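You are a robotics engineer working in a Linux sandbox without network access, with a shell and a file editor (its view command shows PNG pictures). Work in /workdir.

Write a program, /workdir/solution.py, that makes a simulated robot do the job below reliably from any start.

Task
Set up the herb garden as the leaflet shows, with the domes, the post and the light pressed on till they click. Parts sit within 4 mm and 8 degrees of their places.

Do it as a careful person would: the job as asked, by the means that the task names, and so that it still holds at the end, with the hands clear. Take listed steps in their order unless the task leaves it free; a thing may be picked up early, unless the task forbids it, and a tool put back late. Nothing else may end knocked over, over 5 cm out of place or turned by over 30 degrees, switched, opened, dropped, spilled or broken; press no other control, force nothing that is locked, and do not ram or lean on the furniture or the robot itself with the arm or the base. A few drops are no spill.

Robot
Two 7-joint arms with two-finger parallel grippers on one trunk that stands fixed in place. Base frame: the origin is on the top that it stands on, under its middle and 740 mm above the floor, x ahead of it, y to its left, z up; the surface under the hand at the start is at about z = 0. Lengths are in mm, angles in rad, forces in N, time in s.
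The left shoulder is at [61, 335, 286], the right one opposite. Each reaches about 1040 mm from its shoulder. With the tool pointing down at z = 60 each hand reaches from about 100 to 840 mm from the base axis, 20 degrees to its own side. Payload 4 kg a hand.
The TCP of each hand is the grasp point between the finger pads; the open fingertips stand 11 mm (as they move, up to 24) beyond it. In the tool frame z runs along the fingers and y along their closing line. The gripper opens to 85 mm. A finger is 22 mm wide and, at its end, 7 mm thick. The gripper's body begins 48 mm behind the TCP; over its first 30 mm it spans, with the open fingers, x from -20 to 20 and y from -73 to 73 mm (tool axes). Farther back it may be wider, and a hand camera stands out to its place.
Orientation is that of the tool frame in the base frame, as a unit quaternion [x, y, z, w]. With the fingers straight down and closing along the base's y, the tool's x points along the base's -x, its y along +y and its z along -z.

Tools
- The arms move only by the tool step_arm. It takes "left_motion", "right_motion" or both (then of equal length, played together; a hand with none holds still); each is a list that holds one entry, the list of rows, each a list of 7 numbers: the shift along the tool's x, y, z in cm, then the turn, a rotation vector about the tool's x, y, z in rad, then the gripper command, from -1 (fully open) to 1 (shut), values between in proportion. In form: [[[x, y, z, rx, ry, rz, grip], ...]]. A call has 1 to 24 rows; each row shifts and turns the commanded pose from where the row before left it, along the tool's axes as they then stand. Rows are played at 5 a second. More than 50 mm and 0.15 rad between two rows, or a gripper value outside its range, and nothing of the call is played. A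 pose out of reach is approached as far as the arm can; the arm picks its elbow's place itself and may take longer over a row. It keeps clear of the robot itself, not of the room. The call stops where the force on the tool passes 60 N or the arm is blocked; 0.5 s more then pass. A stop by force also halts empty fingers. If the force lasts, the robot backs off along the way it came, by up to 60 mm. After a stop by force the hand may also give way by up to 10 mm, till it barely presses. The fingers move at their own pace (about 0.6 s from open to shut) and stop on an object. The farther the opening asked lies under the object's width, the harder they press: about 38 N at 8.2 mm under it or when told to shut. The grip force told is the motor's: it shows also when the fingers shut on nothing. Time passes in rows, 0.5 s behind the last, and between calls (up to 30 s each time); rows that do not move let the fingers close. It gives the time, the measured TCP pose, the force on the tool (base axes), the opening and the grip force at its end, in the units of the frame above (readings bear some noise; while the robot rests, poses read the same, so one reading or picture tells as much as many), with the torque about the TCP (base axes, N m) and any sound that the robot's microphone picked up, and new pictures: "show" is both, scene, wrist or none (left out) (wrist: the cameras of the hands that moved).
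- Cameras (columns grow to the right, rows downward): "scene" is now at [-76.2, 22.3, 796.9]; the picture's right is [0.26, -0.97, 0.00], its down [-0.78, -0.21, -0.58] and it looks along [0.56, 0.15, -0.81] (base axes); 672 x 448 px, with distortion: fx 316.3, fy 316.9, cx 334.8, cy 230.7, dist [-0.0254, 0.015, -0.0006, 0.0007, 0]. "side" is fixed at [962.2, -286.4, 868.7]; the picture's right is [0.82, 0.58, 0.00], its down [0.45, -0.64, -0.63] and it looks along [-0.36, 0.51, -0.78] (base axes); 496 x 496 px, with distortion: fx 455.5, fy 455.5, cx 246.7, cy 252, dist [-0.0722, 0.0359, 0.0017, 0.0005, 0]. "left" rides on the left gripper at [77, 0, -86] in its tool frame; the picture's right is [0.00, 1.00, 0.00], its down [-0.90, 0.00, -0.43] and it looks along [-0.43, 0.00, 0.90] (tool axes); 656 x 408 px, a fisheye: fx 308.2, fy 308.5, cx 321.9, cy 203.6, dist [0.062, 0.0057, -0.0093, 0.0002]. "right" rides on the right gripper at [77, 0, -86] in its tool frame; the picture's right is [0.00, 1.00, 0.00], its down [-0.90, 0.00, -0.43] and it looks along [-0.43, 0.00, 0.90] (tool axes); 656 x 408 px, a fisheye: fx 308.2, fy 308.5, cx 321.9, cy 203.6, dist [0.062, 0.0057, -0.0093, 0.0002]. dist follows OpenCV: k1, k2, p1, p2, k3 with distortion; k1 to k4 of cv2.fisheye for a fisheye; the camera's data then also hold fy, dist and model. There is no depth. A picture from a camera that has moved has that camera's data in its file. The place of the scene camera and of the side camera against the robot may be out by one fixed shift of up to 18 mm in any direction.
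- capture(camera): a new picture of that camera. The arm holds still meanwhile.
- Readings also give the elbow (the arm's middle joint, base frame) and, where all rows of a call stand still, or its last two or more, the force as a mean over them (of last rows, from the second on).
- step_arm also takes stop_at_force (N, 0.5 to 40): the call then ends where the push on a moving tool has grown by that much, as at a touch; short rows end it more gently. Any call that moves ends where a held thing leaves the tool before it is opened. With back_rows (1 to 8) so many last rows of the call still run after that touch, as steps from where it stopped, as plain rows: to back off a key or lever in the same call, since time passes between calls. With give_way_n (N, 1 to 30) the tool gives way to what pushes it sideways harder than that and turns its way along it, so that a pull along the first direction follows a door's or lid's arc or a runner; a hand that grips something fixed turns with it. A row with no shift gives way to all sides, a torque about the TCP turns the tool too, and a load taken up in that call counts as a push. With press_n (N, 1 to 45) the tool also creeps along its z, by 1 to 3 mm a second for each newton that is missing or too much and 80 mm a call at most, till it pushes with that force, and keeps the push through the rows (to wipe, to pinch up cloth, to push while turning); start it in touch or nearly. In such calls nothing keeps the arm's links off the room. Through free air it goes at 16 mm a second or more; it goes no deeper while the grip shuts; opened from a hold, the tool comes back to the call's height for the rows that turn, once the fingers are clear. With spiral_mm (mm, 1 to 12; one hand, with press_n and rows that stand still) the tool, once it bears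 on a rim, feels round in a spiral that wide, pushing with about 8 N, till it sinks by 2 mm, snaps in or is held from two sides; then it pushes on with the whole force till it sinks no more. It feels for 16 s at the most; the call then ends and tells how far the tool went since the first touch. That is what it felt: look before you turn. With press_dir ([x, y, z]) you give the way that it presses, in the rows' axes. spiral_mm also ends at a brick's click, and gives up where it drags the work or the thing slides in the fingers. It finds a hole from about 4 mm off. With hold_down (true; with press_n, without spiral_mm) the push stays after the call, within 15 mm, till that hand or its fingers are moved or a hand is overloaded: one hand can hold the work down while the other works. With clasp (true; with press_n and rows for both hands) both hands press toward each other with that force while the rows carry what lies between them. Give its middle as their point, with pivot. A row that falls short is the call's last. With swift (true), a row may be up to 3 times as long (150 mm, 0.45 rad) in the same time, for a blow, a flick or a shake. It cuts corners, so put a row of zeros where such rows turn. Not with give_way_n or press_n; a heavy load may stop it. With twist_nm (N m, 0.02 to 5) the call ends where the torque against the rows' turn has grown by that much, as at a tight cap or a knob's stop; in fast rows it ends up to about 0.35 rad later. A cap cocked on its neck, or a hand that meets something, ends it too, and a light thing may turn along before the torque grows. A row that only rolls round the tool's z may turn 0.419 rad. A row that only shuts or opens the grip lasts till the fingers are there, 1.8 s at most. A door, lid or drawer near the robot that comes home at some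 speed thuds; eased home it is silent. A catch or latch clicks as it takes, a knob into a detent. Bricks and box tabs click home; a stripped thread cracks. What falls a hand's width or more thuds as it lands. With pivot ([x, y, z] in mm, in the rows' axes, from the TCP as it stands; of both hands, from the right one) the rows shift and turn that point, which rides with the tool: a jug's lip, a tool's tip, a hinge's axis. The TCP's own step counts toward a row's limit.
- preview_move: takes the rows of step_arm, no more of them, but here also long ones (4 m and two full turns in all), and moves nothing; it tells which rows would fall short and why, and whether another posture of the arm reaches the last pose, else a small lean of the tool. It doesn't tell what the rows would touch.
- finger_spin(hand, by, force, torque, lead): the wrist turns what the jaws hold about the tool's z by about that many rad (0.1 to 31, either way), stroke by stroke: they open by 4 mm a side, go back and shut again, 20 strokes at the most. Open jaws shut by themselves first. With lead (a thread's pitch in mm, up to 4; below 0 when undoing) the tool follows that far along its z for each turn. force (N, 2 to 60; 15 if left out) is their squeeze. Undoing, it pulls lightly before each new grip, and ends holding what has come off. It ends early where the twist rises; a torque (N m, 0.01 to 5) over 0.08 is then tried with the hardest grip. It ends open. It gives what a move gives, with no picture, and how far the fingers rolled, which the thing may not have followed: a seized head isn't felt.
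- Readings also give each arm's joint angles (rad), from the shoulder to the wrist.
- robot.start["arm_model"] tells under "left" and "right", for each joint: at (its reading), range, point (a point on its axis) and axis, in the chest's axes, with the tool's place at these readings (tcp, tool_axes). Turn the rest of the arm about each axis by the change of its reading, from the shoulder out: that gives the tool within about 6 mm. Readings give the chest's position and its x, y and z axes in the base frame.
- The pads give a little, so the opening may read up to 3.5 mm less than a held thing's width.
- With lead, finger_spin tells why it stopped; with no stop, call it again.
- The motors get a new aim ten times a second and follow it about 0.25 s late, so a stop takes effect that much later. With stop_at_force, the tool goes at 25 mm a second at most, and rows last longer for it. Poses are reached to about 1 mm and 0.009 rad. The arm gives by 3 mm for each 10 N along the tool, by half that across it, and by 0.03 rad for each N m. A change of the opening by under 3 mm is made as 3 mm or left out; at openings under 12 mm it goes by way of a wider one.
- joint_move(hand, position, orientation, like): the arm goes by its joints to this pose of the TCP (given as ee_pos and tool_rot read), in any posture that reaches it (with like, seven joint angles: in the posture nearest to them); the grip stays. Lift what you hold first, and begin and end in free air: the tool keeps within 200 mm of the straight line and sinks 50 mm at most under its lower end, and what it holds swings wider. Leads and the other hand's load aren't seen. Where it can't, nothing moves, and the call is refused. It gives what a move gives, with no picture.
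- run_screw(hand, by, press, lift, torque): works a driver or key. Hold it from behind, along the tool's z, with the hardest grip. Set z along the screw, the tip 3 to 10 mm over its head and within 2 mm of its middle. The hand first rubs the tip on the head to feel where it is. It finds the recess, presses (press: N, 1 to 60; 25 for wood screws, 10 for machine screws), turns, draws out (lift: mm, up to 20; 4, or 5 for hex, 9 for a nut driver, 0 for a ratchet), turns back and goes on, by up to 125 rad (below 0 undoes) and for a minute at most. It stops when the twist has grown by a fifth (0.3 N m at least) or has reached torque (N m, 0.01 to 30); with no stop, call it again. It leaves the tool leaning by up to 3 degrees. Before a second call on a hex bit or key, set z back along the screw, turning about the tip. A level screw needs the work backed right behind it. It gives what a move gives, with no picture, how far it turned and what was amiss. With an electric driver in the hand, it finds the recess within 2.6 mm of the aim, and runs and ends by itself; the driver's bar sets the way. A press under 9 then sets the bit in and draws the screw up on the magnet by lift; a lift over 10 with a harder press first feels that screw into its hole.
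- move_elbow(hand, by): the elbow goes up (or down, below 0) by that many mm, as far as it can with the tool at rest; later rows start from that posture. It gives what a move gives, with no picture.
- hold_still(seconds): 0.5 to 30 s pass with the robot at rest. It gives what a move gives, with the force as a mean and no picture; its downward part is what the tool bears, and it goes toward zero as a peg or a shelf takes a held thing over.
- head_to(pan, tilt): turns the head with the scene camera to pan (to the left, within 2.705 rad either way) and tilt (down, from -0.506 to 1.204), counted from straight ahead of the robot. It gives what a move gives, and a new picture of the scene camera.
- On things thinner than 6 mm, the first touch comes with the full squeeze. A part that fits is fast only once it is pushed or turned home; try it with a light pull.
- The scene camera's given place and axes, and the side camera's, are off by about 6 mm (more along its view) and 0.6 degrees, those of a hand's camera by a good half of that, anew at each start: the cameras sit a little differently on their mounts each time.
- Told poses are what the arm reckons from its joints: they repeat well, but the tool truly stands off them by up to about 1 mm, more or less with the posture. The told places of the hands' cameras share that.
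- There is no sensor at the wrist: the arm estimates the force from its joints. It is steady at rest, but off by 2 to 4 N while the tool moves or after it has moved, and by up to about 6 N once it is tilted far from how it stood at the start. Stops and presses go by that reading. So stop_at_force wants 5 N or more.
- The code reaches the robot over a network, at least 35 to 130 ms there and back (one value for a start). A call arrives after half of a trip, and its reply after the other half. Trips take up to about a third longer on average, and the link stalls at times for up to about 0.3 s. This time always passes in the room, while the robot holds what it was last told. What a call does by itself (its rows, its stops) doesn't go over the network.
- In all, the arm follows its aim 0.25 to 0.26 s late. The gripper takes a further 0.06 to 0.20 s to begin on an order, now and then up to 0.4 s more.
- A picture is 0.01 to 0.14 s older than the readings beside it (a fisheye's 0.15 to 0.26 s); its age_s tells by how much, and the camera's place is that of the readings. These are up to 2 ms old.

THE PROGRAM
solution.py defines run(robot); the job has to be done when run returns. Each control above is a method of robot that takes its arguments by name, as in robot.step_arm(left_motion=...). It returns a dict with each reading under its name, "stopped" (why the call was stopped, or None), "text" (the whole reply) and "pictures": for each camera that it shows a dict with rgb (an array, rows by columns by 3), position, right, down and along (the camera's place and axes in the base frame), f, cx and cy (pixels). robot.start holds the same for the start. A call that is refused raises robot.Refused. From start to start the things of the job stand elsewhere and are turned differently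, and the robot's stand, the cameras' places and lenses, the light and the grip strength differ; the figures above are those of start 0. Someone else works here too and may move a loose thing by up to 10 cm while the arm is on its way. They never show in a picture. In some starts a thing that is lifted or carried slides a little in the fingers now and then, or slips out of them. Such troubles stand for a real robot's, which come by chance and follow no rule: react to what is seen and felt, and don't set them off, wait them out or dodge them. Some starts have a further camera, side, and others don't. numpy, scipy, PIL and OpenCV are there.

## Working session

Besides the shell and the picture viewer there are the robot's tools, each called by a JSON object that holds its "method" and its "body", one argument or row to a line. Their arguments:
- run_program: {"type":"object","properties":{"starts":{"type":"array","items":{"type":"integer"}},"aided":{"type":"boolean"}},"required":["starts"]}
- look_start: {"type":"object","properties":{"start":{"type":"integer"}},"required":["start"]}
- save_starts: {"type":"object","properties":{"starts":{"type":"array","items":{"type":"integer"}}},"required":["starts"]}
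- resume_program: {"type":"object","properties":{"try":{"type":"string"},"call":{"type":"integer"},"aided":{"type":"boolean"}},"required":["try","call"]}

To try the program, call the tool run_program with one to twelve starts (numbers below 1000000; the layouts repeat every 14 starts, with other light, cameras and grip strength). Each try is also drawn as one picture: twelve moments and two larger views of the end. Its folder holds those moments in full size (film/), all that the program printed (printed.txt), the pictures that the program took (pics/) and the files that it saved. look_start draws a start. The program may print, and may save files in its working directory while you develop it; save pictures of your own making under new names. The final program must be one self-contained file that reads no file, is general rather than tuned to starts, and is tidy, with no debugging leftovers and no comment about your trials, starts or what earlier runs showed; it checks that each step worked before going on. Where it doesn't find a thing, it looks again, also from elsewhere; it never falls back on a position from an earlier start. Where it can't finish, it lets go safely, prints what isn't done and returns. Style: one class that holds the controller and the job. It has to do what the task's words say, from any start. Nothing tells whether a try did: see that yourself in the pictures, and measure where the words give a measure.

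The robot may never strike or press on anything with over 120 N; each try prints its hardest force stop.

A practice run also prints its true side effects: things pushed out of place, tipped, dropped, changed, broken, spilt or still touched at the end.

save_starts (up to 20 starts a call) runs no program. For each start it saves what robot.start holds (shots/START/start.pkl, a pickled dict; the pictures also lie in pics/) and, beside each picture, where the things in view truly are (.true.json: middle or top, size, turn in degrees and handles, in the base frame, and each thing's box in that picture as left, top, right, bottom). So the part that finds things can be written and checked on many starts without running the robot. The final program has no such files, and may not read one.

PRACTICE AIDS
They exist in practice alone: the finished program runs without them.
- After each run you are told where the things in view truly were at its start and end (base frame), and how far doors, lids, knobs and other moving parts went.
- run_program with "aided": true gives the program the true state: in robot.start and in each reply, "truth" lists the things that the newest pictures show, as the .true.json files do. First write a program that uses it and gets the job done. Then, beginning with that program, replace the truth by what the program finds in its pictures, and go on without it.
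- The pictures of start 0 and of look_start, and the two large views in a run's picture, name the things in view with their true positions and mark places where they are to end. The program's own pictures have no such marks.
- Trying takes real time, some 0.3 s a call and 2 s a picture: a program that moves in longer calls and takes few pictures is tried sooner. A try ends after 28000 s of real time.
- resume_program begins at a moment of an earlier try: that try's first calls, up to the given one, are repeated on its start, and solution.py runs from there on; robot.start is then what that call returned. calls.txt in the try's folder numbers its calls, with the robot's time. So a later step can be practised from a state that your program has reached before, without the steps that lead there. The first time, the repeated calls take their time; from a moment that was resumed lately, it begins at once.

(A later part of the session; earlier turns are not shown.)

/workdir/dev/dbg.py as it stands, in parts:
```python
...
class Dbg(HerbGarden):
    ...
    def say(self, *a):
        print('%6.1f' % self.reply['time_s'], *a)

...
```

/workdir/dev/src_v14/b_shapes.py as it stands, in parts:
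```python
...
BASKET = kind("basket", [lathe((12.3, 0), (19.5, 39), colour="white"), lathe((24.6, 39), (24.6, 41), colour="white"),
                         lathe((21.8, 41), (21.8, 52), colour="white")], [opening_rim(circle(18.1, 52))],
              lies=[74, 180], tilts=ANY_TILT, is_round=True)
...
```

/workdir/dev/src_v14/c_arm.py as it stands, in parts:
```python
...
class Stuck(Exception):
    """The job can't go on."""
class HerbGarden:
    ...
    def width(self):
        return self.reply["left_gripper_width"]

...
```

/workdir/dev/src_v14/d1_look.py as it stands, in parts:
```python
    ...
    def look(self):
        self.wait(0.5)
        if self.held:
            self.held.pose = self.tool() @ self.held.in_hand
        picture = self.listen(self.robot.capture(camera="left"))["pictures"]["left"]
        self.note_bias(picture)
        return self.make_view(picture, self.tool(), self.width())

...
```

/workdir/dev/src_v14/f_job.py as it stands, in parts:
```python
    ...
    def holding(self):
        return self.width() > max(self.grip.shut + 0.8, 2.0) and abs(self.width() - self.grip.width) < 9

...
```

```bash
cd /workdir && sed -n 1640,1900p solution.py
```

```text
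        spot_of = np.arange(len(poses)) // len(spins)
        so_far = spot_costs[spot_of, None] + [cost for cost, _ in takes]
        rough = (so_far + self.rough_costs(poses, floors[spot_of], [grip for _, grip in takes], 4.0)
                 + (table + to_go).min(1)[spot_of, None])
        order, plans, onward = np.argsort(rough, None)[:min(np.isfinite(rough).sum(), 1200)], [], {}
        for first in range(0, len(order), 60):
            pose, take = np.unravel_index(order[first:first + 60], rough.shape)
            used = [takes[i][1] for i in take]
            drops = [self.release_height(grip, poses[i], floors[spot_of[i]] - 1) for i, grip in zip(pose, used)]
            tools = shift(z=drops) @ poses[pose] @ np.array([grip.hold for grip in used])
            cost = so_far[pose, take] + self.rate(thing, tools, used, LIFT, True)
            for i in np.flatnonzero(np.isfinite(cost))[:10]:
                spot = spot_of[pose[i]]
                if spot not in onward:
                    likely = np.argsort(table[spot] + to_go)[:24 if thing.kind.round else 8]
                    picking = self.picking_costs(thing, spots[spot], [grips[j] for j in likely])
                    onward[spot] = (picking + to_go[likely]).min()
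                plans.append(Record(grip=used[i], seat=None, spot=poses[pose[i]], cost=cost[i] + onward[spot]))
            if plans and min(plan.cost for plan in plans) < rough[pose[-1], take[-1]] + 10:
                break
        if not any(np.isfinite(plan.cost) for plan in plans):
            raise Setback("no spot to set the " + thing.kind.name + " down")
        return min(plans, key=lambda plan: plan.cost)

    def free_spots(self, thing, most):
        """Resting poses on bare table or board with room around them, with the height of each floor and a cost."""
        found, others = [], self.obstacles(thing)
        if self.crowded not in (None, thing) and not self.crowded.seated and self.crowded.pose is not None:
            others.append(Record(kind=ELBOW_ROOM, pose=shift(*self.crowded.pose[:2, 3])))
        rests = thing.kind.rests + (thing.kind.halts if lean(thing.pose) > 60 else [])
        for (number, rest), _ in product(enumerate(rests), range(5)):
            x, y, heading = self.chance.uniform([200, -120, 0], [960, 360, 360], (4000, 3)).T
            places, body = shift(x, y, 0) @ turn("z", heading), apply(rest, thing.kind.skin)
            foot = body[body[:, 2] < 3]
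            foot = thinned(foot, 1 + len(foot) / 8)
            rim = np.vstack([foot + (30 if thing.kind is POST or number else 10) * unit(foot * [1, 1, 0]), foot])
            height = self.bare_height(apply(places, rim))
            level = height[:, np.abs(rim[:, 0]) < 50].min(1) >= height.max(1)
            floors = height[level].max(1)
            places = shift(z=floors) @ places[level]
            room = np.minimum(self.gaps(shift(z=40) @ places, thinned(body, 15.0), others, 40.0),
                              4 * self.gaps(shift(z=9) @ places, rim, others, 10.0))
            way = sum(np.linalg.norm(places[:, :2, 3] - other.pose[:2, 3], axis=1) for other in (thing, self.tank))
            cost = way / 100 + (40 - room) / 4 + 10 * number + np.maximum(130 - self.inland(places[:, :3, 3]), 0) / 10
            kept = np.flatnonzero(room > 20)[:most // len(rests) // 5]
            found.append((places[kept] @ rest, floors[kept], cost[kept]))
        return map(np.concatenate, zip(*found))

    # ------------------------------------------------------------ handling

    def rise(self):
        """Lifts the hand clear of the table, after backing it out along its fingers as far as that takes."""
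        start, points, ways = self.tool(), self.moving_points(), []
        for back in (30, 70, 120) if self.held is None and start[2, 3] < 150 else (0, 30, 70, 120):
            out = start @ shift(z=-back)
            top = shift(z=max(145 - apply(out, points)[:, 2].min(), 30)) @ out
            room = self.gaps(between(out, top, [0.35, 0.7, 1]), points, self.obstacles(), 4.0).min()
            ways.append((room - back / 30, out, top))
        _, out, top = max(ways, key=lambda way: way[0])
        self.line(out, 10.0)
        self.line(top, 15.0)

    def holding(self):
        return self.width() > max(self.grip.shut + 0.8, 2.0) and abs(self.width() - self.grip.width) < 9

    def expect_holding(self):
        if not self.holding():
            raise Setback("the " + self.held.kind.name + " slipped out")

    def sight(self, thing):
        """Looks at a thing that the hand is about to take."""
        view, before = self.look(), thing.pose
        self.check(view, thing)
        spin = 0.01 if thing.kind.round and lean(before) < 5 else 4
        if self.follow([thing], [view], (4, 4, 0.3, 0.3, 0.3, spin)) is False:
            self.lose(thing)
            raise Setback("moved: " + thing.kind.name)
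        if np.linalg.norm(apply(thing.pose - before, [thing.kind.middle])) > 5:
            raise Setback("the " + thing.kind.name + " has shifted")
        if thing.kind is POST:
            self.check_key(thing, view)

    def check_key(self, post, view):
        """Makes sure how the post is turned about its length, which shows only from near."""
        pose, options = post.pose, []
        for twin in self.twins(POST, pose):
            post.pose = pose @ twin
            self.fit([post], [view], [FLAT if lean(pose) < 5 else (2, 2, 1.5, 1, 1, 1)], (5, 3, 2, 2))
            options.append((self.agreement([post], [view])[0], post.pose))
        agreement, best = max(options, key=lambda option: option[0])
        post.pose = pose
        if agreement > options[0][0] + self.key_margin and apart(pose, best)[1] > 12:
            post.pose = best
            self.key_margin *= 1.6
            raise Setback("the post is turned otherwise")

    def fetch(self, thing, grip):
        """Picks a thing up, looking at it twice on the way in."""
        self.grip = grip
        self.travel(thing.pose @ grip.tool @ shift(z=-APPROACH), grip.wide)
        self.sight(thing)
        self.settle(thing.pose @ grip.tool @ shift(z=-22), tolerance=2.0)
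        self.sight(thing)
        goal = thing.pose @ grip.tool
        try:
            self.settle(goal)
            self.set_jaws(grip.shut)
            if not self.holding():
                raise Setback("the fingers missed the " + thing.kind.name)
        except Setback:
            self.set_jaws(grip.wide)
            self.lose(thing, fell=True)
            raise
        self.held, self.taken_at, self.misses, self.tries_left = thing, goal, 0, 5
        holds = between(grip.hold, grip.tool, [0, 0.5, 1] if apart(grip.hold, grip.tool)[1] > 1 else [0])
        self.as_gripped = shift(*(inverse(self.tool()) @ goal)[:3, 3] * [1, 0, 1]) @ inverse(holds)
        thing.in_hand = self.as_gripped[0]
        self.expect_free(self.line(shift(z=LIFT) @ goal, 12.0))
        self.inspect()

    def inspect(self, least=0.35):
        """Looks at the held thing and past it; returns the garden's offset in that view."""
        view = self.look()
        self.expect_holding()
        if self.fit_in_hand(view) < 0.33:
            self.tries_left = 0
            raise Setback("the " + self.held.kind.name + " isn't held as it should be")
        return self.check(view, least=least)

    def let_go(self):
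        thing, grip = self.held, self.grip
        thing.pose = self.tool() @ thing.in_hand
        self.set_jaws(min(grip.width + 12, grip.wide))
        self.held = None
        self.line(self.tool() @ shift(z=-APPROACH), 12.0)

    def lower(self):
        """Lowers what the hand holds, if anything, till it rests on something, and lets go."""
        thing = self.held
        if thing:
            self.line(shift(z=-self.tool()[2, 3]) @ self.tool(), 5.0, stop_at_force=5)
            self.let_go()
            self.lose(thing, fell=True)

    def put_back(self):
        """Returns what the hand holds, if anything, to where it was taken."""
        if self.held:
            self.travel(shift(z=LIFT) @ self.taken_at)
            self.lower()

    def set_down(self, spot):
        """Stands the held thing on a spot."""
        thing = self.held
        self.travel(shift(z=LIFT) @ spot @ inverse(thing.in_hand))
        self.inspect()
        self.settle(shift(z=8) @ spot @ inverse(thing.in_hand), tolerance=2.0)
        if thing.kind is POST:
            self.inspect()
            self.settle(shift(z=8) @ spot @ inverse(thing.in_hand), tolerance=2.0)
        self.line(shift(z=-11) @ self.tool(), 3.0, stop_at_force=5)
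        self.line(shift(z=0.4) @ self.tool())
        self.let_go()
        thing.set_downs += 1
        thing.pose = shift(*(thing.pose - spot)[:2, 3]) @ spot
        if lean(spot) > 10 or self.misses:
            self.lose(thing, fell=self.misses > 0)
        elif not self.follow([thing], [self.look()], (3, 3, 0.3, 0.3, 0.3, 3)):
            self.lose(thing, fell=True)
            raise Setback("the " + thing.kind.name + " didn't stay")

    def nudge(self, thing):
        """Slides a thing that can't be taken where it lies into the open."""
        start, end, on_top = self.plan_nudge(thing)
        self.travel(start @ shift(z=-APPROACH), 0.0)
        self.sight(thing)
        try:
            self.settle(start, tolerance=2.0)
            if on_top:
                self.line(shift(z=-20) @ start, 3.0, stop_at_force=5)
                self.line(shift(*(end - start)[:3, 3]) @ self.tool(), 7.0, **self.pressing(7))
            else:
                self.line(end, 5.0, stop_at_force=6)
                self.line(between(self.tool(), start, [0.15])[0])
            self.rise()
        finally:
            self.lose(thing, fell=True)

    def make_room(self, thing):
        """Gets a thing within the hand's reach: takes a neighbour away, or else pushes the thing."""
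        self.crowded = thing
        clearing = self.plan_clearing(thing)
        if clearing:
            return self.fetch(*clearing)
        try:
            self.nudge(thing)
        except Setback:
            self.lose(thing, fell=True)
            raise

    def pressing(self, force):
        return {"press_n": force, "press_dir": (-self.tool()[2, :3]).tolist()}

    def press(self, force, rows, **options):
        """Pushes straight down."""
        self.play([self.tool()] * rows, **self.pressing(force), **options)

    def push_home(self, thing, height, entered):
        """Presses the held thing down, feeling for the way in till its height is under `entered`."""
        part = thing.kind
        if height() > 3 and not thing.clicked:
            self.press(10, 8)
        if entered < height() < (part.entry - 3 if part is POST else np.inf) and not thing.clicked:
            self.press(12, 2, spiral_mm=4)
        # Pushed any harder, a dome would only slide in the fingers.
        for force in (part.push,) if part is DOME else (part.push, part.push + 10):
            if part.button and height() < entered and not thing.clicked:
                self.press(force, 6)
        self.press(3, 4)

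    def insert(self, seat, index):
        """Puts the held thing into its seat, presses it home and lets go."""
        thing, part = self.held, self.held.kind
        pose = self.seat_poses(seat)[index]
        above = shift(z=part.lead) @ pose @ inverse(thing.in_hand)
        least = 0.4 if part is DECK else 0.55
        if part is DECK:  # from right above, it hides the tank
            short_of_it = shift(*-90 * unit(above[:2, 0]), 10) @ above
            self.check(self.look_from([short_of_it])[0], least=least)
        self.travel(above)
        offset = self.inspect(least)
        goal = offset @ pose @ inverse(thing.in_hand)
        thing.clicked = False
        tip = apply(thing.in_hand, [part.foot])[0]
        drop = float(self.release_height(Record(hold=inverse(thing.in_hand), width=self.grip.width), pose,
                                         pose[2, 3] + part.ledge))
        entered = drop + part.inside

        def height():
            return (apply(self.tool(), [tip]) - apply(goal, [tip]))[0, 2]

        # The post's foot is too far from the hand to slide on the rim, so it is set down anew a little aside.
        for aside in (0, 2, -2, 4, -4) if part is POST else (0,):
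            self.settle(shift(*aside * pose[:2, 0], part.entry + 6) @ goal, tip)
            self.line(shift(z=(drop or -3) - height()) @ self.tool(), 4.0, stop_at_force=7)
            if part.push:
                self.push_home(thing, height, entered)
            if thing.clicked or not self.holding():
                break
        if not thing.clicked:
            self.expect_holding()
            if height() > entered:
                self.line(shift(z=part.lead) @ goal, 10.0)
                self.misses += 1
                self.garden_measured = False
                raise Setback("the " + part.name + " doesn't go in")
            self.check(self.look(), least=least)
        self.let_go()
        thing.pose = pose
        self.confirm(thing)

    def confirm(self, thing):
```

```bash
cd /workdir && cat dev/mk.sh && ls dev && grep -n "missed" -B8 -A4 dev/src/f_job.py && grep -n "def set_jaws" -A22 dev/src/c_arm.py
```

```text
#!/bin/bash
cd /workdir; if [ "$1" = final ]; then cat dev/src/*.py > solution.py; else cat dev/src/*.py dev/dbg.py $@ > solution.py; fi; python -c "import solution"
ba.py
ba2.py
base.py
dbg.py
dims.py
e1.py
e2.py
e3.py
e4.py
e5.py
e6.py
ed.py
final_v10.py
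final_v12.py
final_v13.py
final_v14.py
inj_chain.py
inj_drag.py
inj_drop.py
inj_drop2.py
inj_drop3.py
inj_res2.py
inj_resume.py
inj_room.py
inj_tank.py
kit.py
lg.sh
m1.py
m2.py
m3.py
meas.py
mk.sh
mont.py
mount0.npy
mount3.npy
mv.py
old_sift.py
show.py
sp.py
src
src_v1
src_v10
src_v11
src_v12
src_v13
src_v14
src_v2
src_v3
src_v4
src_v5
src_v6
src_v7
src_v8
src_v9
t1.py
t10.py
t11.py
t12.py
t13.py
t14.py
t15.py
t16.py
t17.py
t18.py
t19.py
t2.py
t20.py
t21.py
t22.py
t23.py
t24.py
t25.py
t26.py
t27.py
t28.py
t29.py
t3.py
t30.py
t31.py
t32.py
t33.py
t34.py
t35.py
t36.py
t37.py
t38.py
t39.py
t4.py
t40.py
t41.py
t42.py
t43.py
t44.py
t45.py
t46.py
t47.py
t48.py
t49.py
t5.py
t50.py
t51.py
t6.py
t7.py
t8.py
t9.py
truthkit.py
x1.py
x2.py
x3.py
xbase.py
xtail.py
54-        self.sight(thing)
55-        self.settle(thing.pose @ grip.tool @ shift(z=-22), tolerance=2.0)
56-        self.sight(thing)
57-        goal = thing.pose @ grip.tool
58-        try:
59-            self.settle(goal)
60-            self.set_jaws(grip.shut)
61-            if not self.holding():
62:                raise Setback("the fingers missed the " + thing.kind.name)
63-        except Setback:
64-            self.set_jaws(grip.wide)
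65-            self.lose(thing, fell=True)
66-            raise
264:    def set_jaws(self, opening):
265-        self.opening = opening
266-        self.play([self.tool()] * 2)
267-
268-    @staticmethod
269-    def expect_free(stopped):
270-        if stopped:
271-            raise Setback(stopped)
272-
273-    def heights(self, first, last, share):
274-        """Heights along a way, from the lowest choice to the highest; a load stays low for as long as it can."""
275-        def ramp(along):
276-            return np.sin(np.pi / 2 * np.clip(4 * along, 0, 1))
277-
278-        choices = [first + (top - first) * ramp(share - delay) - (top - last) * (1 - ramp(1 - share))
279-                   for top in max(first, last) + np.array([0, 20, 45, 80, 130, 200, 280])
280-                   for delay in ((0.0, 0.2, 0.4) if self.held and top > first else (0.0,))]
281-        return sorted(choices + [np.interp(share, [0.1, 0.9], [first, last])], key=np.mean)
282-
283-    def route(self, goal, goal_joints):
284-        """Tool poses that lead to the goal over everything on the table, as low as leaves good room."""
285-        start, start_joints = self.tool(), self.joints()
286-        points, things = self.moving_points(max(self.opening, round(self.width()))), self.hazards()
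```

```bash
cd /workdir && grep -l "missed the light" runs/*/log.txt | tail -20; for f in $(grep -l "missed the light" runs/*/log.txt | tail -4); do echo == $f; grep -n "missed the light" -B8 $f | cut -c1-220 | head -60; done
```

```text
runs/029_start63/log.txt
runs/048_start133/log.txt
runs/051_start147/log.txt
runs/055_start133/log.txt
runs/057_start140/log.txt
runs/060_start140/log.txt
== runs/051_start147/log.txt
33- 127.6   follow v17 True agree 0.58->0.60/40 moved [0.5 0.2 0. ] 0.0 garden
34- 127.6   follow v17 True agree 0.84->0.86/134 moved [ 0.1 -0.2 -0.6] 0.5 deck at [605.8 219.7  82.9] tilt 0.5 yaw 98.5 | err [ 0.3  0.4 -1.1] true tilt 0 yaw -81
35- 142.2   follow v20 True agree 0.78->0.79/547 moved [ 0.3 -0.4 -0. ] 0.0 tank at [589.9 216.8  39. ] tilt 0.0 yaw 98.5 | err [ 0.3 -0.4 -0. ] true tilt 0 yaw 99
36- 142.2 garden tank 0.73/205 deck 0.83/342
37- 142.2 choose 2.6s cost 26.0 spot
38- 142.2 FETCH light at [1011.2  203.3   23. ] tilt 7.4 yaw 132.3 | err [0.6 0.1 0. ] true tilt 7 yaw 132 grip at [ 0.  67.2 23.9] lean 54 head 17 w 30.0
39- 154.5   follow v21 True agree 0.83->0.88/142 moved [-0.3 -1.  -0. ] 0.1 light at [1010.8  202.3   23. ] tilt 7.5 yaw 132.2 | err [ 0.3 -0.9 -0. ] true tilt 7 yaw 132
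40- 158.3   follow v22 True agree 0.89->0.89/147 moved [-0.1  0.  -0. ] 0.1 light at [1010.7  202.4   23. ] tilt 7.5 yaw 132.2 | err [ 0.1 -0.9 -0. ] true tilt 7 yaw 132
41:Setback: the fingers missed the light
42- 189.8   follow v26 False agree 0.26->0.26/356 moved [0. 0. 0.] 0.0 light at [1010.7  202.4   23. ] tilt 7.5 yaw 132.2 | err [-6.9 -8.9  1. ] true tilt 8 yaw 123
43- 189.8 find_missing 4 views up to v26 True ['light at [1017.6  211.1   22. ] tilt 7.9 yaw 122.8 | err [ 0.1 -0.2  0. ] true tilt 8 yaw 123']
44- 189.8 choose 5.8s cost 30.3 spot
45- 189.8 FETCH light at [1017.6  211.1   22. ] tilt 7.9 yaw 122.8 | err [ 0.1 -0.2  0. ] true tilt 8 yaw 123 grip at [ 0.  66.1 25.2] lean 48 head 9 w 30.0
46- 224.9   follow v27 True agree 0.85->0.88/143 moved [-0.4 -0.6 -0.1] 0.2 light at [1017.3  210.5   22. ] tilt 8.0 yaw 122.7 | err [-0.3 -0.7 -0. ] true tilt 8 yaw 123
47- 227.9   follow v28 True agree 0.89->0.90/146 moved [-0.2 -0.2 -0. ] 0.1 light at [1017.   210.3   22. ] tilt 8.0 yaw 122.7 | err [-0.6 -0.9 -0. ] true tilt 8 yaw 123
48:Setback: the fingers missed the light
== runs/055_start133/log.txt
42- 202.4   follow v24 True agree 0.70->0.71/62 moved [-0.1 -0.   0.1] 0.0 garden
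43- 202.4   follow v24 True agree 0.82->0.84/135 moved [-0.2 -0.2 -0.8] 0.5 deck at [605.1 221.9  82.8] tilt 0.5 yaw 98.5 | err [-0.6  0.2 -1.3] true tilt 0 yaw -81
44- 217.4   follow v27 True agree 0.72->0.72/523 moved [ 0.1  0.4 -0. ] 0.1 tank at [589.9 220.1  39. ] tilt 0.0 yaw 98.7 | err [ 0.1  0.3 -0. ] true tilt 0 yaw 99
45- 217.4 garden tank 0.66/196 deck 0.76/327
46- 217.4 choose 4.6s cost 24.5 spot
47- 217.4 FETCH light at [1010.8  206.3   23.9] tilt 7.2 yaw 132.2 | err [0.  0.6 0.9] true tilt 7 yaw 132 grip at [ 0.  67.2 23.9] lean 54 head 18 w 30.0
48- 230.9   follow v28 True agree 0.83->0.87/141 moved [ 0.4 -1.1 -0. ] 0.2 light at [1011.3  205.2   23.9] tilt 7.3 yaw 132.3 | err [ 0.5 -0.5  0.8] true tilt 7 yaw 132
49- 234.2   follow v29 True agree 0.88->0.88/144 moved [-0.1 -0.3 -0.1] 0.1 light at [1011.2  204.9   23.8] tilt 7.4 yaw 132.4 | err [ 0.4 -0.9  0.7] true tilt 7 yaw 132
50:Setback: the fingers missed the light
== runs/057_start140/log.txt
18-Setback: the arm fell short of its pose
19-1245.4 choose 4.0s cost 35.6 spot
20-1245.4 FETCH light at [212.7 192.3  67.8] tilt 88.9 yaw -87.4 | err [-2.3  0.3  0.8] true tilt 90 yaw -88 grip at [-0.  46.  26.7] lean 89 head 5 w 30.0
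21-Setback: the arm fell short of its pose
22-1255.2 choose 3.6s cost 37.2 spot
23-1255.2 FETCH light at [212.7 192.3  67.8] tilt 88.9 yaw -87.4 | err [-2.3  0.3  0.8] true tilt 90 yaw -88 grip at [ 0.  67.2 23.9] lean 36 head 170 w 30.0
24-1265.0   follow v12 True agree 0.76->0.79/139 moved [ 1.  -0.2 -0.2] 0.4 light at [213.5 192.2  67.6] tilt 89.2 yaw -87.6 | err [-1.5  0.2  0.6] true tilt 90 yaw -88
25-1268.4   follow v13 True agree 0.77->0.78/143 moved [ 0.2 -0.1 -0.2] 0.2 light at [213.6 192.1  67.4] tilt 89.4 yaw -87.5 | err [-1.4  0.1  0.4] true tilt 90 yaw -88
26:Setback: the fingers missed the light
== runs/060_start140/log.txt
12-1205.3      {'stop_at_force': 5} [225.1 -15.2  90.2] F [1.5 0.  2.5] w 37.6  
13-1243.2   follow v11 False agree 0.13->0.13/14 moved [0. 0. 0.] 0.0 light at [564.  227.1 242.4] tilt 0.0 yaw -86.3 | err [337.  228.1 185.4] true tilt 90 yaw 176
14-1243.2   follow v11 True agree 0.67->0.70/304 moved [-0.2  1.5  1.4] 1.6 light at [225.5  -0.3  58.9] tilt 88.4 yaw 176.2 | err [-1.5  0.7  1.9] true tilt 90 yaw 176
15-1243.2 find_missing 4 views up to v11 True ['light at [225.5  -0.3  58.9] tilt 88.4 yaw 176.2 | err [-1.5  0.7  1.9] true tilt 90 yaw 176']
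16-1243.2 choose 3.2s cost 27.1 spot
17-1243.2 FETCH light at [225.5  -0.3  58.9] tilt 88.4 yaw 176.2 | err [-1.5  0.7  1.9] true tilt 90 yaw 176 grip at [ 0.  67.2 23.9] lean 36 head 99 w 30.0
18-1253.0   follow v12 True agree 0.74->0.73/139 moved [-0.  -0.8 -0.2] 0.1 light at [225.5  -1.1  58.7] tilt 88.5 yaw 176.2 | err [-1.5 -0.1  1.7] true tilt 90 yaw 176
19-1256.1   follow v13 True agree 0.73->0.73/143 moved [-0.2 -0.2 -0.2] 0.1 light at [225.4  -1.3  58.5] tilt 88.4 yaw 176.1 | err [-1.6 -0.3  1.5] true tilt 90 yaw 176
20:Setback: the fingers missed the light
```

```bash
cd /workdir && cat dev/dbg.py && grep -n "SOCKET_Y *=" dev/src/*.py && grep -n "def fingertip" -A6 dev/src/*.py && grep -n "def box" -A6 dev/src/*.py && grep -n "def outline" -A12 dev/src/*.py
```

```text
import pickle, time, traceback
np.set_printoptions(precision=1, suppress=True, linewidth=220)


class Dbg(HerbGarden):
    n = 0
    truth = []
    off = np.zeros(3)

    def say(self, *a):
        print('%6.1f' % self.reply['time_s'], *a)

    def state(self):
        return dict(things=[dict(name=t.kind.name, pose=t.pose, last=t.last, in_hand=t.in_hand, seated=t.seated, clicked=t.clicked, fell=t.fell) for t in self.things],
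                    held=self.things.index(self.held) if self.held else None, mount=self.mount, gain=self.gain, table=self.table, reply={k: v for k, v in self.reply.items() if k != 'pictures'},
                    seats=[self.things.index(s.thing) if s.thing else None for s in self.seats], grip=self.grip and vars(self.grip), opening=self.opening, bias=np.mean(self.biases, 0))

    def look(self):
        self.wait(0.5)
        if self.held:
            self.held.pose = self.tool() @ self.held.in_hand
        r = self.listen(self.robot.capture(camera='left'))
        self.truth = r.get('truth', []); self.note_bias(r['pictures']['left'])
        pickle.dump(dict(pictures=r['pictures'], truth=self.truth, tool=self.tool(), w=self.width(), state=self.state()), open('v%03d.pkl' % self.n, 'wb'))
        v = self.make_view(r['pictures']['left'], self.tool(), self.width()); v.n = self.n; self.n += 1
        return v

    def listen(self, reply):
        r = super().listen(reply)
        for l in reply['text'].splitlines():
            if l.startswith('heard'): self.say('      ', l, [t.kind.name for t in self.things if t.clicked])
        return r

    def put_back(self):
        if self.held: self.say('PUT BACK')
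        super().put_back()

    def cmp(self, t):
        if t.pose is None: return 'lost'
        c = apply(t.pose, [t.kind.middle])[0]
        s = '%s at %s tilt %.1f yaw %.1f' % (t.kind.name, c, lean(t.pose), heading_of(t.pose))
        m = [u for u in self.truth if u['name'].split()[-1] == t.kind.name.split()[-1]]
        if m:
            u = min(m, key=lambda u: np.linalg.norm(c - u['centre']))
            s += ' | err %s true tilt %d yaw %d' % (c - u['centre'] - self.off, u['tilt'], u['yaw'])
        return s

    def survey(self):
        t0 = time.time(); super().survey(); self.say('survey %.0fs' % (time.time() - t0), 'mount', self.mount[:3, 3], np.degrees(rotvec(self.mount)))
        self.truth = self.robot.start.get('truth', [])
        m = [u for u in self.truth if 'tank' in u['name']]
        if m: self.off = apply(self.tank.pose, [TANK.middle])[0] - m[0]['centre']
        for t in self.things: self.say('  ', self.cmp(t))

    def find_missing(self, views):
        miss = [t for t in self.things if t.pose is None]; r = super().find_missing(views)
        self.say('find_missing', len(views), 'views up to v%d' % views[-1].n, r, [self.cmp(t) for t in miss] if len(miss) < 15 else [t.kind.name for t in miss if t.pose is None]); return r

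    def follow(self, things, views, *a):
        thing = things[0]; b = thing.pose; a0 = self.agreement(things, views); r = super().follow(things, views, *a); d = apart(b, thing.pose)
        if r is False or not thing.seated or len(views) > 1 or self.target: self.say('  follow v%d' % views[-1].n, r, 'agree %.2f->%.2f/%.0f moved %s %.1f' % (a0[0], *self.agreement(things, views), (thing.pose - b)[:3, 3], d[1]), self.cmp(thing) if not thing.seated or len(views) > 1 else 'garden')
        return r

    def fit_in_hand(self, view):
        b = self.held.in_hand; r = super().fit_in_hand(view); m = self.held.in_hand @ inverse(b)
        self.say('  in hand v%d agree %.2f/%.0f w %.1f' % (view.n, r, self.agreement([self.held], [view])[1], self.width()), m[:3, 3], np.degrees(rotvec(m)), self.cmp(self.held)); return r

    def fetch(self, thing, grip):
        T = thing.pose @ grip.tool
        self.say('FETCH', self.cmp(thing), 'grip at', grip.hold[:3, 3], 'lean %.0f head %.0f' % (180 - lean(T), heading_of(T)), 'w', grip.width); super().fetch(thing, grip)

    def set_down(self, spot):
        self.say('SETDOWN', spot[:3, 3], '%.0f' % heading_of(spot)); super().set_down(spot)

    def insert(self, seat, index):
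        T = self.seat_poses(seat)[index] @ inverse(self.held.in_hand)
        self.say('INSERT', seat.kind.name, self.seats.index(seat), 'lean %.0f head %.0f' % (180 - lean(T), heading_of(T))); self.target = (seat, index)
        try: super().insert(seat, index)
        finally: self.target = None
    target = None

    def play(self, poses, hand='left', **o):
        r = super().play(poses, hand, **o)
        if 'press_n' in o or r or self.held and 'stop_at_force' in o:
            e = ''
            if self.target and self.held:
                tip = [[0, SOCKET_Y * (self.held.kind is LIGHT), 0]]; P = self.seat_poses(self.target[0])[self.target[1]]
                e = 'off %s' % (apply(self.tool() @ self.held.in_hand, tip) - apply(P, tip))[0]
            self.say('    ', {k: v for k, v in o.items() if k != 'press_dir'}, e or self.tool()[:3, 3], 'F', self.force(), 'w', self.width(), (r or '')[:90], ' '.join(l for l in self.reply['text'].splitlines() if 'spiral' in l or 'felt' in l)[:250])
        return r

    def press_from_above(self, thing):
        self.say('PRESS', self.cmp(thing)); super().press_from_above(thing); self.say('   clicked', thing.clicked)

    def measure_post(self):
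        p = self.of_kind(POST)[0]; b = apply(p.pose, [POST.button])[0]; super().measure_post(); self.say('post top', b, '->', apply(p.pose, [POST.button])[0], self.cmp(p))

    def choose(self, part):
        t0 = time.time(); pickle.dump(self.state(), open('plan%03d.pkl' % self.n, 'wb')); r = super().choose(part); self.say('choose %.1fs cost %.1f' % (time.time() - t0, r[1].cost if r[1] else -1), 'spot' if r[1] and r[1].spot is not None else ''); return r

    def nudge(self, thing):
        self.say('NUDGE', self.cmp(thing)); super().nudge(thing)

    def make_room(self, thing):
        self.say('MAKE ROOM', self.cmp(thing)); super().make_room(thing)

    def review(self):
        super().review()
        if self.due() is DOME: self.say('play', [np.round((s.carrier.thing.pose - self.seat_poses(s.carrier)[0])[:3, 3], 1).tolist() for s in self.free_seats(DOME)])

    def measure_garden(self):
        v = super().measure_garden(); self.say('garden', ' '.join('%s %.2f/%.0f' % (t.kind.name, *self.agreement([t], v)) for t in self.garden())); return v

    fails = 0
    def recover(self):
        self.fails += 1
        if isinstance(__import__('sys').exc_info()[1], ValueError): traceback.print_exc(file=__import__('sys').stdout)
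        if self.fails > MAXFAIL: raise Stuck('debug limit')
        super().recover()


MAXFAIL = 9


def run(robot):
    import sys
    pickle.dump({k: v for k, v in robot.start.items() if k != 'pictures'}, open('start.pkl', 'wb'))
    out = sys.stdout; sys.stdout = log = open('log.txt', 'w'); t0 = time.time()
    try: g = Dbg(robot); g.run()
    except Exception: traceback.print_exc(file=log)
    finally: sys.stdout = out; log.close()
    L = open('log.txt').read().splitlines()
    print('\n'.join([l[:110] for l in L[:-1] if l.startswith(('Setback', 'Stopping'))][:8] + L[-1:]), '| sim %.0f real %.0f' % (g.reply['time_s'], time.time() - t0))
dev/src/b_shapes.py:7:SOCKET_Y = 73.5
dev/src/a_head.py:175:def fingertip(opening):
dev/src/a_head.py-176-    """How far the fingertips stand beyond the TCP."""
dev/src/a_head.py-177-    return np.sqrt(57.15 ** 2 - (opening / 2 - 4.93) ** 2) - 32.05
dev/src/a_head.py-178-
dev/src/a_head.py-179-
dev/src/a_head.py-180-def finger_solids(opening):
dev/src/a_head.py-181-    """The tip, the knuckle and the link of each finger."""
dev/src/a_head.py:136:def box(half_x, half_y, z0, z1, radius=0.0, x=0.0, y=0.0, **options):
dev/src/a_head.py-137-    return solid(outline(half_x, half_y, radius, z0, x, y), outline(half_x, half_y, radius, z1, x, y), **options)
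dev/src/a_head.py-138-
dev/src/a_head.py-139-
dev/src/a_head.py-140-def lathe(*profile, **options):
dev/src/a_head.py-141-    return solid(*(circle(radius, z) for radius, z in profile), **options)
dev/src/a_head.py-142-
dev/src/a_head.py:91:def outline(half_x, half_y, radius, z, x=0.0, y=0.0):
dev/src/a_head.py-92-    """A level rectangle with rounded corners, anticlockwise."""
dev/src/a_head.py-93-    steps = 8 if radius else 1
dev/src/a_head.py-94-    angle = (np.arange(4 * steps) + 0.5) * np.pi / 2 / steps
dev/src/a_head.py-95-    way = np.c_[np.cos(angle), np.sin(angle)]
dev/src/a_head.py-96-    points = np.sign(way) * [half_x - radius, half_y - radius] + way * radius / np.cos(angle[0]) + [x, y]
dev/src/a_head.py-97-    return np.c_[points, np.full(len(points), float(z))]
dev/src/a_head.py-98-
dev/src/a_head.py-99-
dev/src/a_head.py-100-def circle(radius, z, x=0.0):
dev/src/a_head.py-101-    return outline(radius, radius, radius, z, x)
dev/src/a_head.py-102-
dev/src/a_head.py-103-
```

```bash
cd /workdir && sed -n 36,100p runs/051_start147/log.txt | cut -c1-240; grep -h "FETCH light" runs/0[56]*/log.txt | sed 's/.*grip at//' | awk '{print $0}' | sed 's/head.* w/w/' | sort | uniq -c | sort -rn | head -30
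```

```text
 142.2 garden tank 0.73/205 deck 0.83/342
 142.2 choose 2.6s cost 26.0 spot
 142.2 FETCH light at [1011.2  203.3   23. ] tilt 7.4 yaw 132.3 | err [0.6 0.1 0. ] true tilt 7 yaw 132 grip at [ 0.  67.2 23.9] lean 54 head 17 w 30.0
 154.5   follow v21 True agree 0.83->0.88/142 moved [-0.3 -1.  -0. ] 0.1 light at [1010.8  202.3   23. ] tilt 7.5 yaw 132.2 | err [ 0.3 -0.9 -0. ] true tilt 7 yaw 132
 158.3   follow v22 True agree 0.89->0.89/147 moved [-0.1  0.  -0. ] 0.1 light at [1010.7  202.4   23. ] tilt 7.5 yaw 132.2 | err [ 0.1 -0.9 -0. ] true tilt 7 yaw 132
Setback: the fingers missed the light
 189.8   follow v26 False agree 0.26->0.26/356 moved [0. 0. 0.] 0.0 light at [1010.7  202.4   23. ] tilt 7.5 yaw 132.2 | err [-6.9 -8.9  1. ] true tilt 8 yaw 123
 189.8 find_missing 4 views up to v26 True ['light at [1017.6  211.1   22. ] tilt 7.9 yaw 122.8 | err [ 0.1 -0.2  0. ] true tilt 8 yaw 123']
 189.8 choose 5.8s cost 30.3 spot
 189.8 FETCH light at [1017.6  211.1   22. ] tilt 7.9 yaw 122.8 | err [ 0.1 -0.2  0. ] true tilt 8 yaw 123 grip at [ 0.  66.1 25.2] lean 48 head 9 w 30.0
 224.9   follow v27 True agree 0.85->0.88/143 moved [-0.4 -0.6 -0.1] 0.2 light at [1017.3  210.5   22. ] tilt 8.0 yaw 122.7 | err [-0.3 -0.7 -0. ] true tilt 8 yaw 123
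 227.9   follow v28 True agree 0.89->0.90/146 moved [-0.2 -0.2 -0. ] 0.1 light at [1017.   210.3   22. ] tilt 8.0 yaw 122.7 | err [-0.6 -0.9 -0. ] true tilt 8 yaw 123
Setback: the fingers missed the light
 261.1   follow v32 True agree 0.26->0.62/353 moved [7.1 1.4 0.8] 10.6 light at [1020.7  214.6   19.4] tilt 3.4 yaw 114.7 | err [-2.8 -1.6  0.4] true tilt 6 yaw 113
 261.1 find_missing 4 views up to v32 True ['light at [1020.7  214.6   19.4] tilt 3.4 yaw 114.7 | err [-2.8 -1.6  0.4] true tilt 6 yaw 113']
 261.1 choose 10.6s cost 29.1 spot
 261.1 FETCH light at [1020.7  214.6   19.4] tilt 3.4 yaw 114.7 | err [-2.8 -1.6  0.4] true tilt 6 yaw 113 grip at [ 0.  93.9 23.4] lean 60 head 19 w 38.0
 272.1   follow v33 True agree 0.63->0.64/131 moved [ 2.7 -0.8 -0. ] 1.6 light at [1023.1  214.6   19.4] tilt 3.4 yaw 113.1 | err [-0.5 -1.7  0.4] true tilt 6 yaw 113
 275.3   follow v34 True agree 0.66->0.65/142 moved [ 0.3  0.2 -0.1] 0.1 light at [1023.4  214.8   19.3] tilt 3.4 yaw 113.1 | err [-0.2 -1.4  0.3] true tilt 6 yaw 113
 281.4   in hand v35 agree 0.81/134 w 37.8 [ 2.6 -0.1  0.6] [-0.6 -2.6 -0.7] light at [1024.5  215.8   62.6] tilt 4.4 yaw 112.8 | err [ 0.9 -1.5 -1.4] true tilt 6 yaw 113
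 281.4 SETDOWN [813.1 231.9  10. ] 28
 295.3   in hand v36 agree 0.87/134 w 37.8 [ 0.6  0.  -0.6] [ 0.1 -0.6  0.1] light at [797.5 259.   65.1] tilt 0.5 yaw 28.3 | err [-0.1 -1.2 -1.9] true tilt 1 yaw 28
 299.1      {'stop_at_force': 5} [768.2 316.   29.4] F [ 0.1 -0.5  5.7] w 37.8  
 304.8   follow v37 True agree 0.76->0.87/133 moved [-0.6  1.3 -0.2] 0.2 light at [798.4 260.1  20.8] tilt 0.1 yaw 28.3 | err [-1.2 -0.1 -0.2] true tilt 0 yaw 28
 304.8 choose 1.2s cost 2.1 
 304.8 choose 9.5s cost 0.3 
 304.8 FETCH basket at [392.5 222.6  36. ] tilt 0.0 yaw 73.1 | err [-0.1  1.4 -0. ] true tilt 0 yaw 141 grip at [ 0.  -0.  67.1] lean 0 head -17 w 43.5
 315.3   follow v38 True agree 0.80->0.82/62 moved [ 0.3 -0.8  0. ] 0.0 basket at [392.8 221.9  36. ] tilt 0.0 yaw 73.1 | err [ 0.2  0.6 -0. ] true tilt 0 yaw 141
 318.4   follow v39 True agree 0.79->0.79/70 moved [-0.2  0.3 -0. ] 0.0 basket at [392.6 222.1  36. ] tilt 0.0 yaw 73.1 | err [ 0.   0.9 -0. ] true tilt 0 yaw 141
 326.5   in hand v40 agree 0.76/51 w 42.5 [-0.3  0.  -0.2] [ 0.2  0.1 -0. ] basket at [391.5 222.4  80.2] tilt 0.3 yaw 73.5 | err [-0.1  0.1  0.2] true tilt 1 yaw 142
 326.5 INSERT basket 1 lean 0 head -52
 331.5   in hand v41 agree 0.71/52 w 42.5 [-0.1  0.1 -0.3] [-0.3  0.2 -0. ] basket at [617.5 133.7 130.3] tilt 0.3 yaw 38.4 | err [-0.  -0.6  0.3] true tilt 1 yaw 107
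 331.5   follow v41 True agree 0.82->0.82/135 moved [ 0.   0.1 -0.2] 0.1 garden
 338.6      {'stop_at_force': 7} off [0.7 0.3 0.3] F [-0.7 -1.3  1. ] w 42.5 stopped in row 13 (left hand): the force on the tool changed by as much as was asked; the  
 339.6   follow v42 True agree 0.79->0.79/113 moved [-0.1  0.3 -0.2] 0.1 garden
 343.8   follow v43 True agree 0.81->0.83/148 moved [ 0.1  0.4 -0.4] 0.0 garden
 343.8   follow v43 True agree 0.73->0.81/59 moved [0.1 0.2 0.3] 1.1 basket at [618.2 136.1  68.9] tilt 1.1 yaw 38.4 | err [-0.4 -0.1 -0.1] true tilt 0 yaw 106
 343.8 choose 2.0s cost 1.5 
 343.8 FETCH basket at [382.5 300.   36. ] tilt 0.0 yaw -21.5 | err [-0.1  0.8 -0. ] true tilt 0 yaw 100 grip at [ 3.1  0.8 66.8] lean 10 head -6 w 43.5
 349.4   follow v44 True agree 0.78->0.78/63 moved [ 0.3 -0.5 -0. ] 0.0 basket at [382.8 299.5  36. ] tilt 0.0 yaw -21.5 | err [ 0.2  0.3 -0. ] true tilt 0 yaw 100
 352.4   follow v45 True agree 0.77->0.77/73 moved [-0.4  0.  -0. ] 0.0 basket at [382.4 299.6  36. ] tilt 0.0 yaw -21.5 | err [-0.2  0.3 -0. ] true tilt 0 yaw 100
 357.8   in hand v46 agree 0.74/56 w 42.5 [-0.1  0.1 -0.3] [-0.3  0.2  0. ] basket at [382.9 299.5  81.3] tilt 0.0 yaw -21.3 | err [0.4 0.3 0.3] true tilt 0 yaw 99
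 357.8 INSERT basket 2 lean 10 head -52
 362.0   in hand v47 agree 0.71/55 w 42.5 [-0.1 -0.1 -0.2] [-0.   0.3  0.1] basket at [605.7 219.5 129.5] tilt 0.6 yaw -66.4 | err [ 0.1 -0.8 -0.5] true tilt 1 yaw 54
 362.0   follow v47 True agree 0.77->0.82/184 moved [ 0.   1.3 -0.3] 0.0 garden
 366.4      {'stop_at_force': 7} off [1.  0.8 0.2] F [-2.6 -1.   5.2] w 42.5  
 367.4   follow v48 True agree 0.79->0.82/148 moved [-0.5  1.  -0.4] 0.0 garden
 372.0   follow v49 True agree 0.80->0.82/191 moved [-0.1  1.  -0.4] 0.0 garden
 372.0   follow v49 True agree 0.76->0.80/57 moved [ 0.4  0.1 -0.4] 1.1 basket at [605.7 220.6  68.2] tilt 1.1 yaw -66.6 | err [-0.9  0.4 -0.8] true tilt 0 yaw 54
 372.0 choose 1.7s cost 0.5 
 372.0 FETCH basket at [369.3 145.5  36. ] tilt 0.0 yaw 4.1 | err [-0.3  1.2 -0. ] true tilt 0 yaw 170 grip at [ 0.   0.  67.1] lean 0 head -26 w 43.5
 377.6   follow v50 True agree 0.80->0.81/62 moved [-0.2 -0.7  0.1] 0.0 basket at [369.1 144.7  36. ] tilt 0.0 yaw 4.1 | err [-0.5  0.5  0. ] true tilt 0 yaw 170
 380.7   follow v51 True agree 0.80->0.80/70 moved [ 0.2 -0.2  0. ] 0.0 basket at [369.3 144.6  36.1] tilt 0.0 yaw 4.1 | err [-0.3  0.3  0. ] true tilt 0 yaw 170
 387.6   in hand v52 agree 0.76/53 w 42.9 [-0.4  0.1 -0.1] [-0.3  0.5 -0. ] basket at [369.2 143.7  81.2] tilt 0.6 yaw 3.9 | err [-0.3  0.5  0.2] true tilt 0 yaw 169
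 387.6 INSERT basket 3 lean 1 head -52
 392.1   in hand v53 agree 0.64/54 w 42.9 [-0.2  0.1 -0.2] [-0.2  0.4 -0. ] basket at [592.9 303.7 129.5] tilt 0.6 yaw -21.4 | err [ 0.4 -0.5  0.5] true tilt 0 yaw 144
 392.1   follow v53 True agree 0.83->0.87/160 moved [-0.1  1.1 -0.3] 0.2 garden
 396.4      {'stop_at_force': 7} off [-0.2  0.7  0.2] F [-0.5 -0.9  4.9] w 42.9  
 397.5   follow v54 True agree 0.84->0.87/153 moved [-0.2  0.9 -0.4] 0.2 garden
 402.1   follow v55 True agree 0.86->0.89/165 moved [ 0.1  0.9 -0.5] 0.2 garden
 402.1   follow v55 True agree 0.76->0.81/59 moved [ 0.1 -0.   0.3] 0.9 basket at [593.1 304.4  68.7] tilt 0.9 yaw -21.4 | err [ 0.5  0.2 -0.3] true tilt 0 yaw 144
 402.1 choose 9.8s cost 1.8 
 402.1 FETCH plug at [303.9 197.   38. ] tilt 0.0 yaw -30.2 | err [ 0.4  0.8 -0. ] true tilt 0 yaw 175 grip at [ 3.1  0.  66.5] lean 10 head -30 w 29.0
 409.0   follow v56 True agree 0.87->0.87/25 moved [-0.1 -0.3 -0. ] 0.0 plug at [303.9 196.7  38. ] tilt 0.0 yaw -30.2 | err [ 0.3  0.5 -0. ] true tilt 0 yaw 175
 412.1   follow v57 True agree 0.88->0.88/30 moved [-0.3  0.1  0. ] 0.0 plug at [303.5 196.8  38. ] tilt 0.0 yaw -30.2 | err [-0.   0.6 -0. ] true tilt 0 yaw 175
      9  [-0.  73.5 27.3] lean 90 w 38.0
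      9  [ 0.  73.5 27.3] lean 0 w 38.0
      7  [-0.  54.1 24.7] lean 56 w 38.0
      7  [ 0.  85.2 29.7] lean 30 w 38.0
      6  [-0.  65.5 29.7] lean 20 w 38.0
      5  [ 0.  77.6 28.9] lean 10 w 38.0
      4  [83.3 -0.  25.4] lean 40 w 54.0
      4  [-0.  61.8 29.7] lean 30 w 38.0
      3  [-57.8   0.   24.2] lean 45 w 54.0
      3  [-0.  69.4 28.9] lean 10 w 38.0
      3  [ 0.  69.4 28.9] lean 10 w 38.0
      3  [ 0.  61.8 29.7] lean 30 w 38.0
      2  [55.3 -0.  25.4] lean 40 w 54.0
      2  [50.7 -0.  25.9] lean 25 w 54.0
      2  [-55.3   0.   25.4] lean 35 w 54.0
      2  [-50.7   0.   25.9] lean 25 w 54.0
      2  [-0.  77.6 28.9] lean 11 w 38.0
      2  [-0.  64.5 -4.5] lean 51 w 30.0
      2  [-0.  46.  26.7] lean 89 w 30.0
      2  [ 0.  69.4 28.9] lean 9 w 38.0
      2  [ 0.  67.2 23.9] lean 54 w 30.0
      2  [ 0.  67.2 23.9] lean 36 w 30.0
      1  [42.  -0.  23.2] lean 1 w 54.0
      1  [28.7  0.  25.4] lean 40 w 54.0
      1  [-70.   -0.   -1.2] lean 0 w 54.0
      1  [-59.1   0.   23.2] lean 51 w 54.0
      1  [-56.7  -0.   25.4] lean 43 w 54.0
      1  [-42.   -0.   -1.2] lean 1 w 54.0
      1  [-0.  85.2 29.7] lean 30 w 38.0
      1  [-0.  83.4 -6.3] lean 25 w 38.0
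```

```bash
cd /workdir && cat > dev/inj_jaws.py <<'EOF'


_Base = Dbg


class Dbg(_Base):
    def set_jaws(self, opening):
        super().set_jaws(opening)
        self.say('   jaws asked %.1f read %.1f force %s' % (opening, self.width(), self.reply.get('left_finger_force')))
        if self.grip is not None and opening == self.grip.shut and not self.holding():
            self.look()

    def fetch(self, thing, grip):
        if thing.kind is BASKET:
            raise Stuck('debug end')
        super().fetch(thing, grip)
EOF
dev/mk.sh dev/inj_jaws.py && echo built
```

```text
built
```

{"method": "run_program", "body": {
  "starts": [175,147],
  "aided": true
}}

```text
start 175: the program ran to its end; ended at 301 s after 163 calls; force stops 0; side effects: none; picture: runs/066_start175/film.png
truly, at the start (base frame, mm): herb garden tank middle [591.0, 218.0, 39.0], turned 99.0 degrees; grow deck middle [812.0, 189.0, 22.0], turned -78.0 degrees; grow basket middle [384.0, 300.0, 36.0], turned 100.0 degrees; peat plug middle [231.0, 289.0, 38.0], turned -8.0 degrees; grow basket middle [394.0, 222.0, 36.0], turned 141.0 degrees; peat plug middle [305.0, 197.0, 38.0], turned 175.0 degrees; grow basket middle [371.0, 145.0, 36.0], turned 170.0 degrees; peat plug middle [316.0, 362.0, 28.0], turned -108.0 degrees; grow dome middle [194.0, 365.0, 23.0], turned 137.0 degrees; grow dome middle [235.0, 176.0, 25.0], turned -77.0 degrees; grow dome middle [145.0, 59.0, 20.0], turned 104.0 degrees; lamp post middle [180.0, 209.0, 24.0], turned -5.0 degrees; grow light middle [1012.0, 204.0, 23.0], turned 132.0 degrees; herb garden leaflet middle [517.0, -100.0, 133.0], turned 178.0 degrees; herb garden parts board middle [283.0, 199.0, 12.0], turned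 175.0 degrees
truly, at the end (base frame, mm): herb garden tank middle [591.0, 218.0, 39.0], turned 99.0 degrees; grow deck middle [607.0, 220.0, 83.0], turned -81.0 degrees; grow basket middle [384.0, 300.0, 36.0], turned 100.0 degrees; peat plug middle [231.0, 289.0, 38.0], turned -8.0 degrees; grow basket middle [394.0, 222.0, 36.0], turned 141.0 degrees; peat plug middle [305.0, 197.0, 38.0], turned 175.0 degrees; grow basket middle [371.0, 145.0, 36.0], turned 170.0 degrees; peat plug middle [316.0, 362.0, 28.0], turned -108.0 degrees; grow dome middle [194.0, 365.0, 23.0], turned 137.0 degrees; grow dome middle [235.0, 176.0, 25.0], turned -77.0 degrees; grow dome middle [145.0, 59.0, 20.0], turned 104.0 degrees; lamp post middle [180.0, 209.0, 24.0], turned -5.0 degrees; grow light middle [927.0, 265.0, 21.0], turned 69.0 degrees; herb garden leaflet middle [517.0, -100.0, 133.0], turned 178.0 degrees
Setback: the fingers missed the light
Setback: the fingers missed the light
Stopping: debug end
Not done: basket, basket, basket, plug, plug, plug, dome, dome, dome, post, light | sim 301 real 350

start 147: the program ran to its end; ended at 299 s after 158 calls; force stops 0; side effects: none; picture: runs/066_start147/film.png
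truly, at the start (base frame, mm): herb garden tank middle [591.0, 218.0, 39.0], turned 99.0 degrees; grow deck middle [812.0, 189.0, 22.0], turned -78.0 degrees; grow basket middle [384.0, 300.0, 36.0], turned 100.0 degrees; peat plug middle [231.0, 289.0, 38.0], turned -8.0 degrees; grow basket middle [394.0, 222.0, 36.0], turned 141.0 degrees; peat plug middle [305.0, 197.0, 38.0], turned 175.0 degrees; grow basket middle [371.0, 145.0, 36.0], turned 170.0 degrees; peat plug middle [316.0, 362.0, 28.0], turned -108.0 degrees; grow dome middle [194.0, 365.0, 23.0], turned 137.0 degrees; grow dome middle [235.0, 176.0, 25.0], turned -77.0 degrees; grow dome middle [145.0, 59.0, 20.0], turned 104.0 degrees; lamp post middle [180.0, 209.0, 24.0], turned -5.0 degrees; grow light middle [1012.0, 204.0, 23.0], turned 132.0 degrees; herb garden leaflet middle [517.0, -100.0, 133.0], turned 178.0 degrees; herb garden parts board middle [283.0, 199.0, 12.0], turned 175.0 degrees
truly, at the end (base frame, mm): herb garden tank middle [591.0, 218.0, 39.0], turned 99.0 degrees; grow deck middle [607.0, 221.0, 84.0], turned -81.0 degrees; grow basket middle [384.0, 300.0, 36.0], turned 100.0 degrees; peat plug middle [231.0, 289.0, 38.0], turned -8.0 degrees; grow basket middle [394.0, 222.0, 36.0], turned 141.0 degrees; peat plug middle [305.0, 197.0, 38.0], turned 175.0 degrees; grow basket middle [371.0, 145.0, 36.0], turned 170.0 degrees; peat plug middle [316.0, 362.0, 28.0], turned -108.0 degrees; grow dome middle [194.0, 365.0, 23.0], turned 137.0 degrees; grow dome middle [235.0, 176.0, 25.0], turned -77.0 degrees; grow dome middle [145.0, 59.0, 20.0], turned 104.0 degrees; lamp post middle [180.0, 209.0, 24.0], turned -5.0 degrees; grow light middle [800.0, 261.0,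 21.0], turned 29.0 degrees; herb garden leaflet middle [517.0, -100.0, 133.0], turned 178.0 degrees
Setback: the fingers missed the light
Setback: the fingers missed the light
Stopping: debug end
Not done: basket, basket, basket, plug, plug, plug, dome, dome, dome, post, light | sim 299 real 345
```

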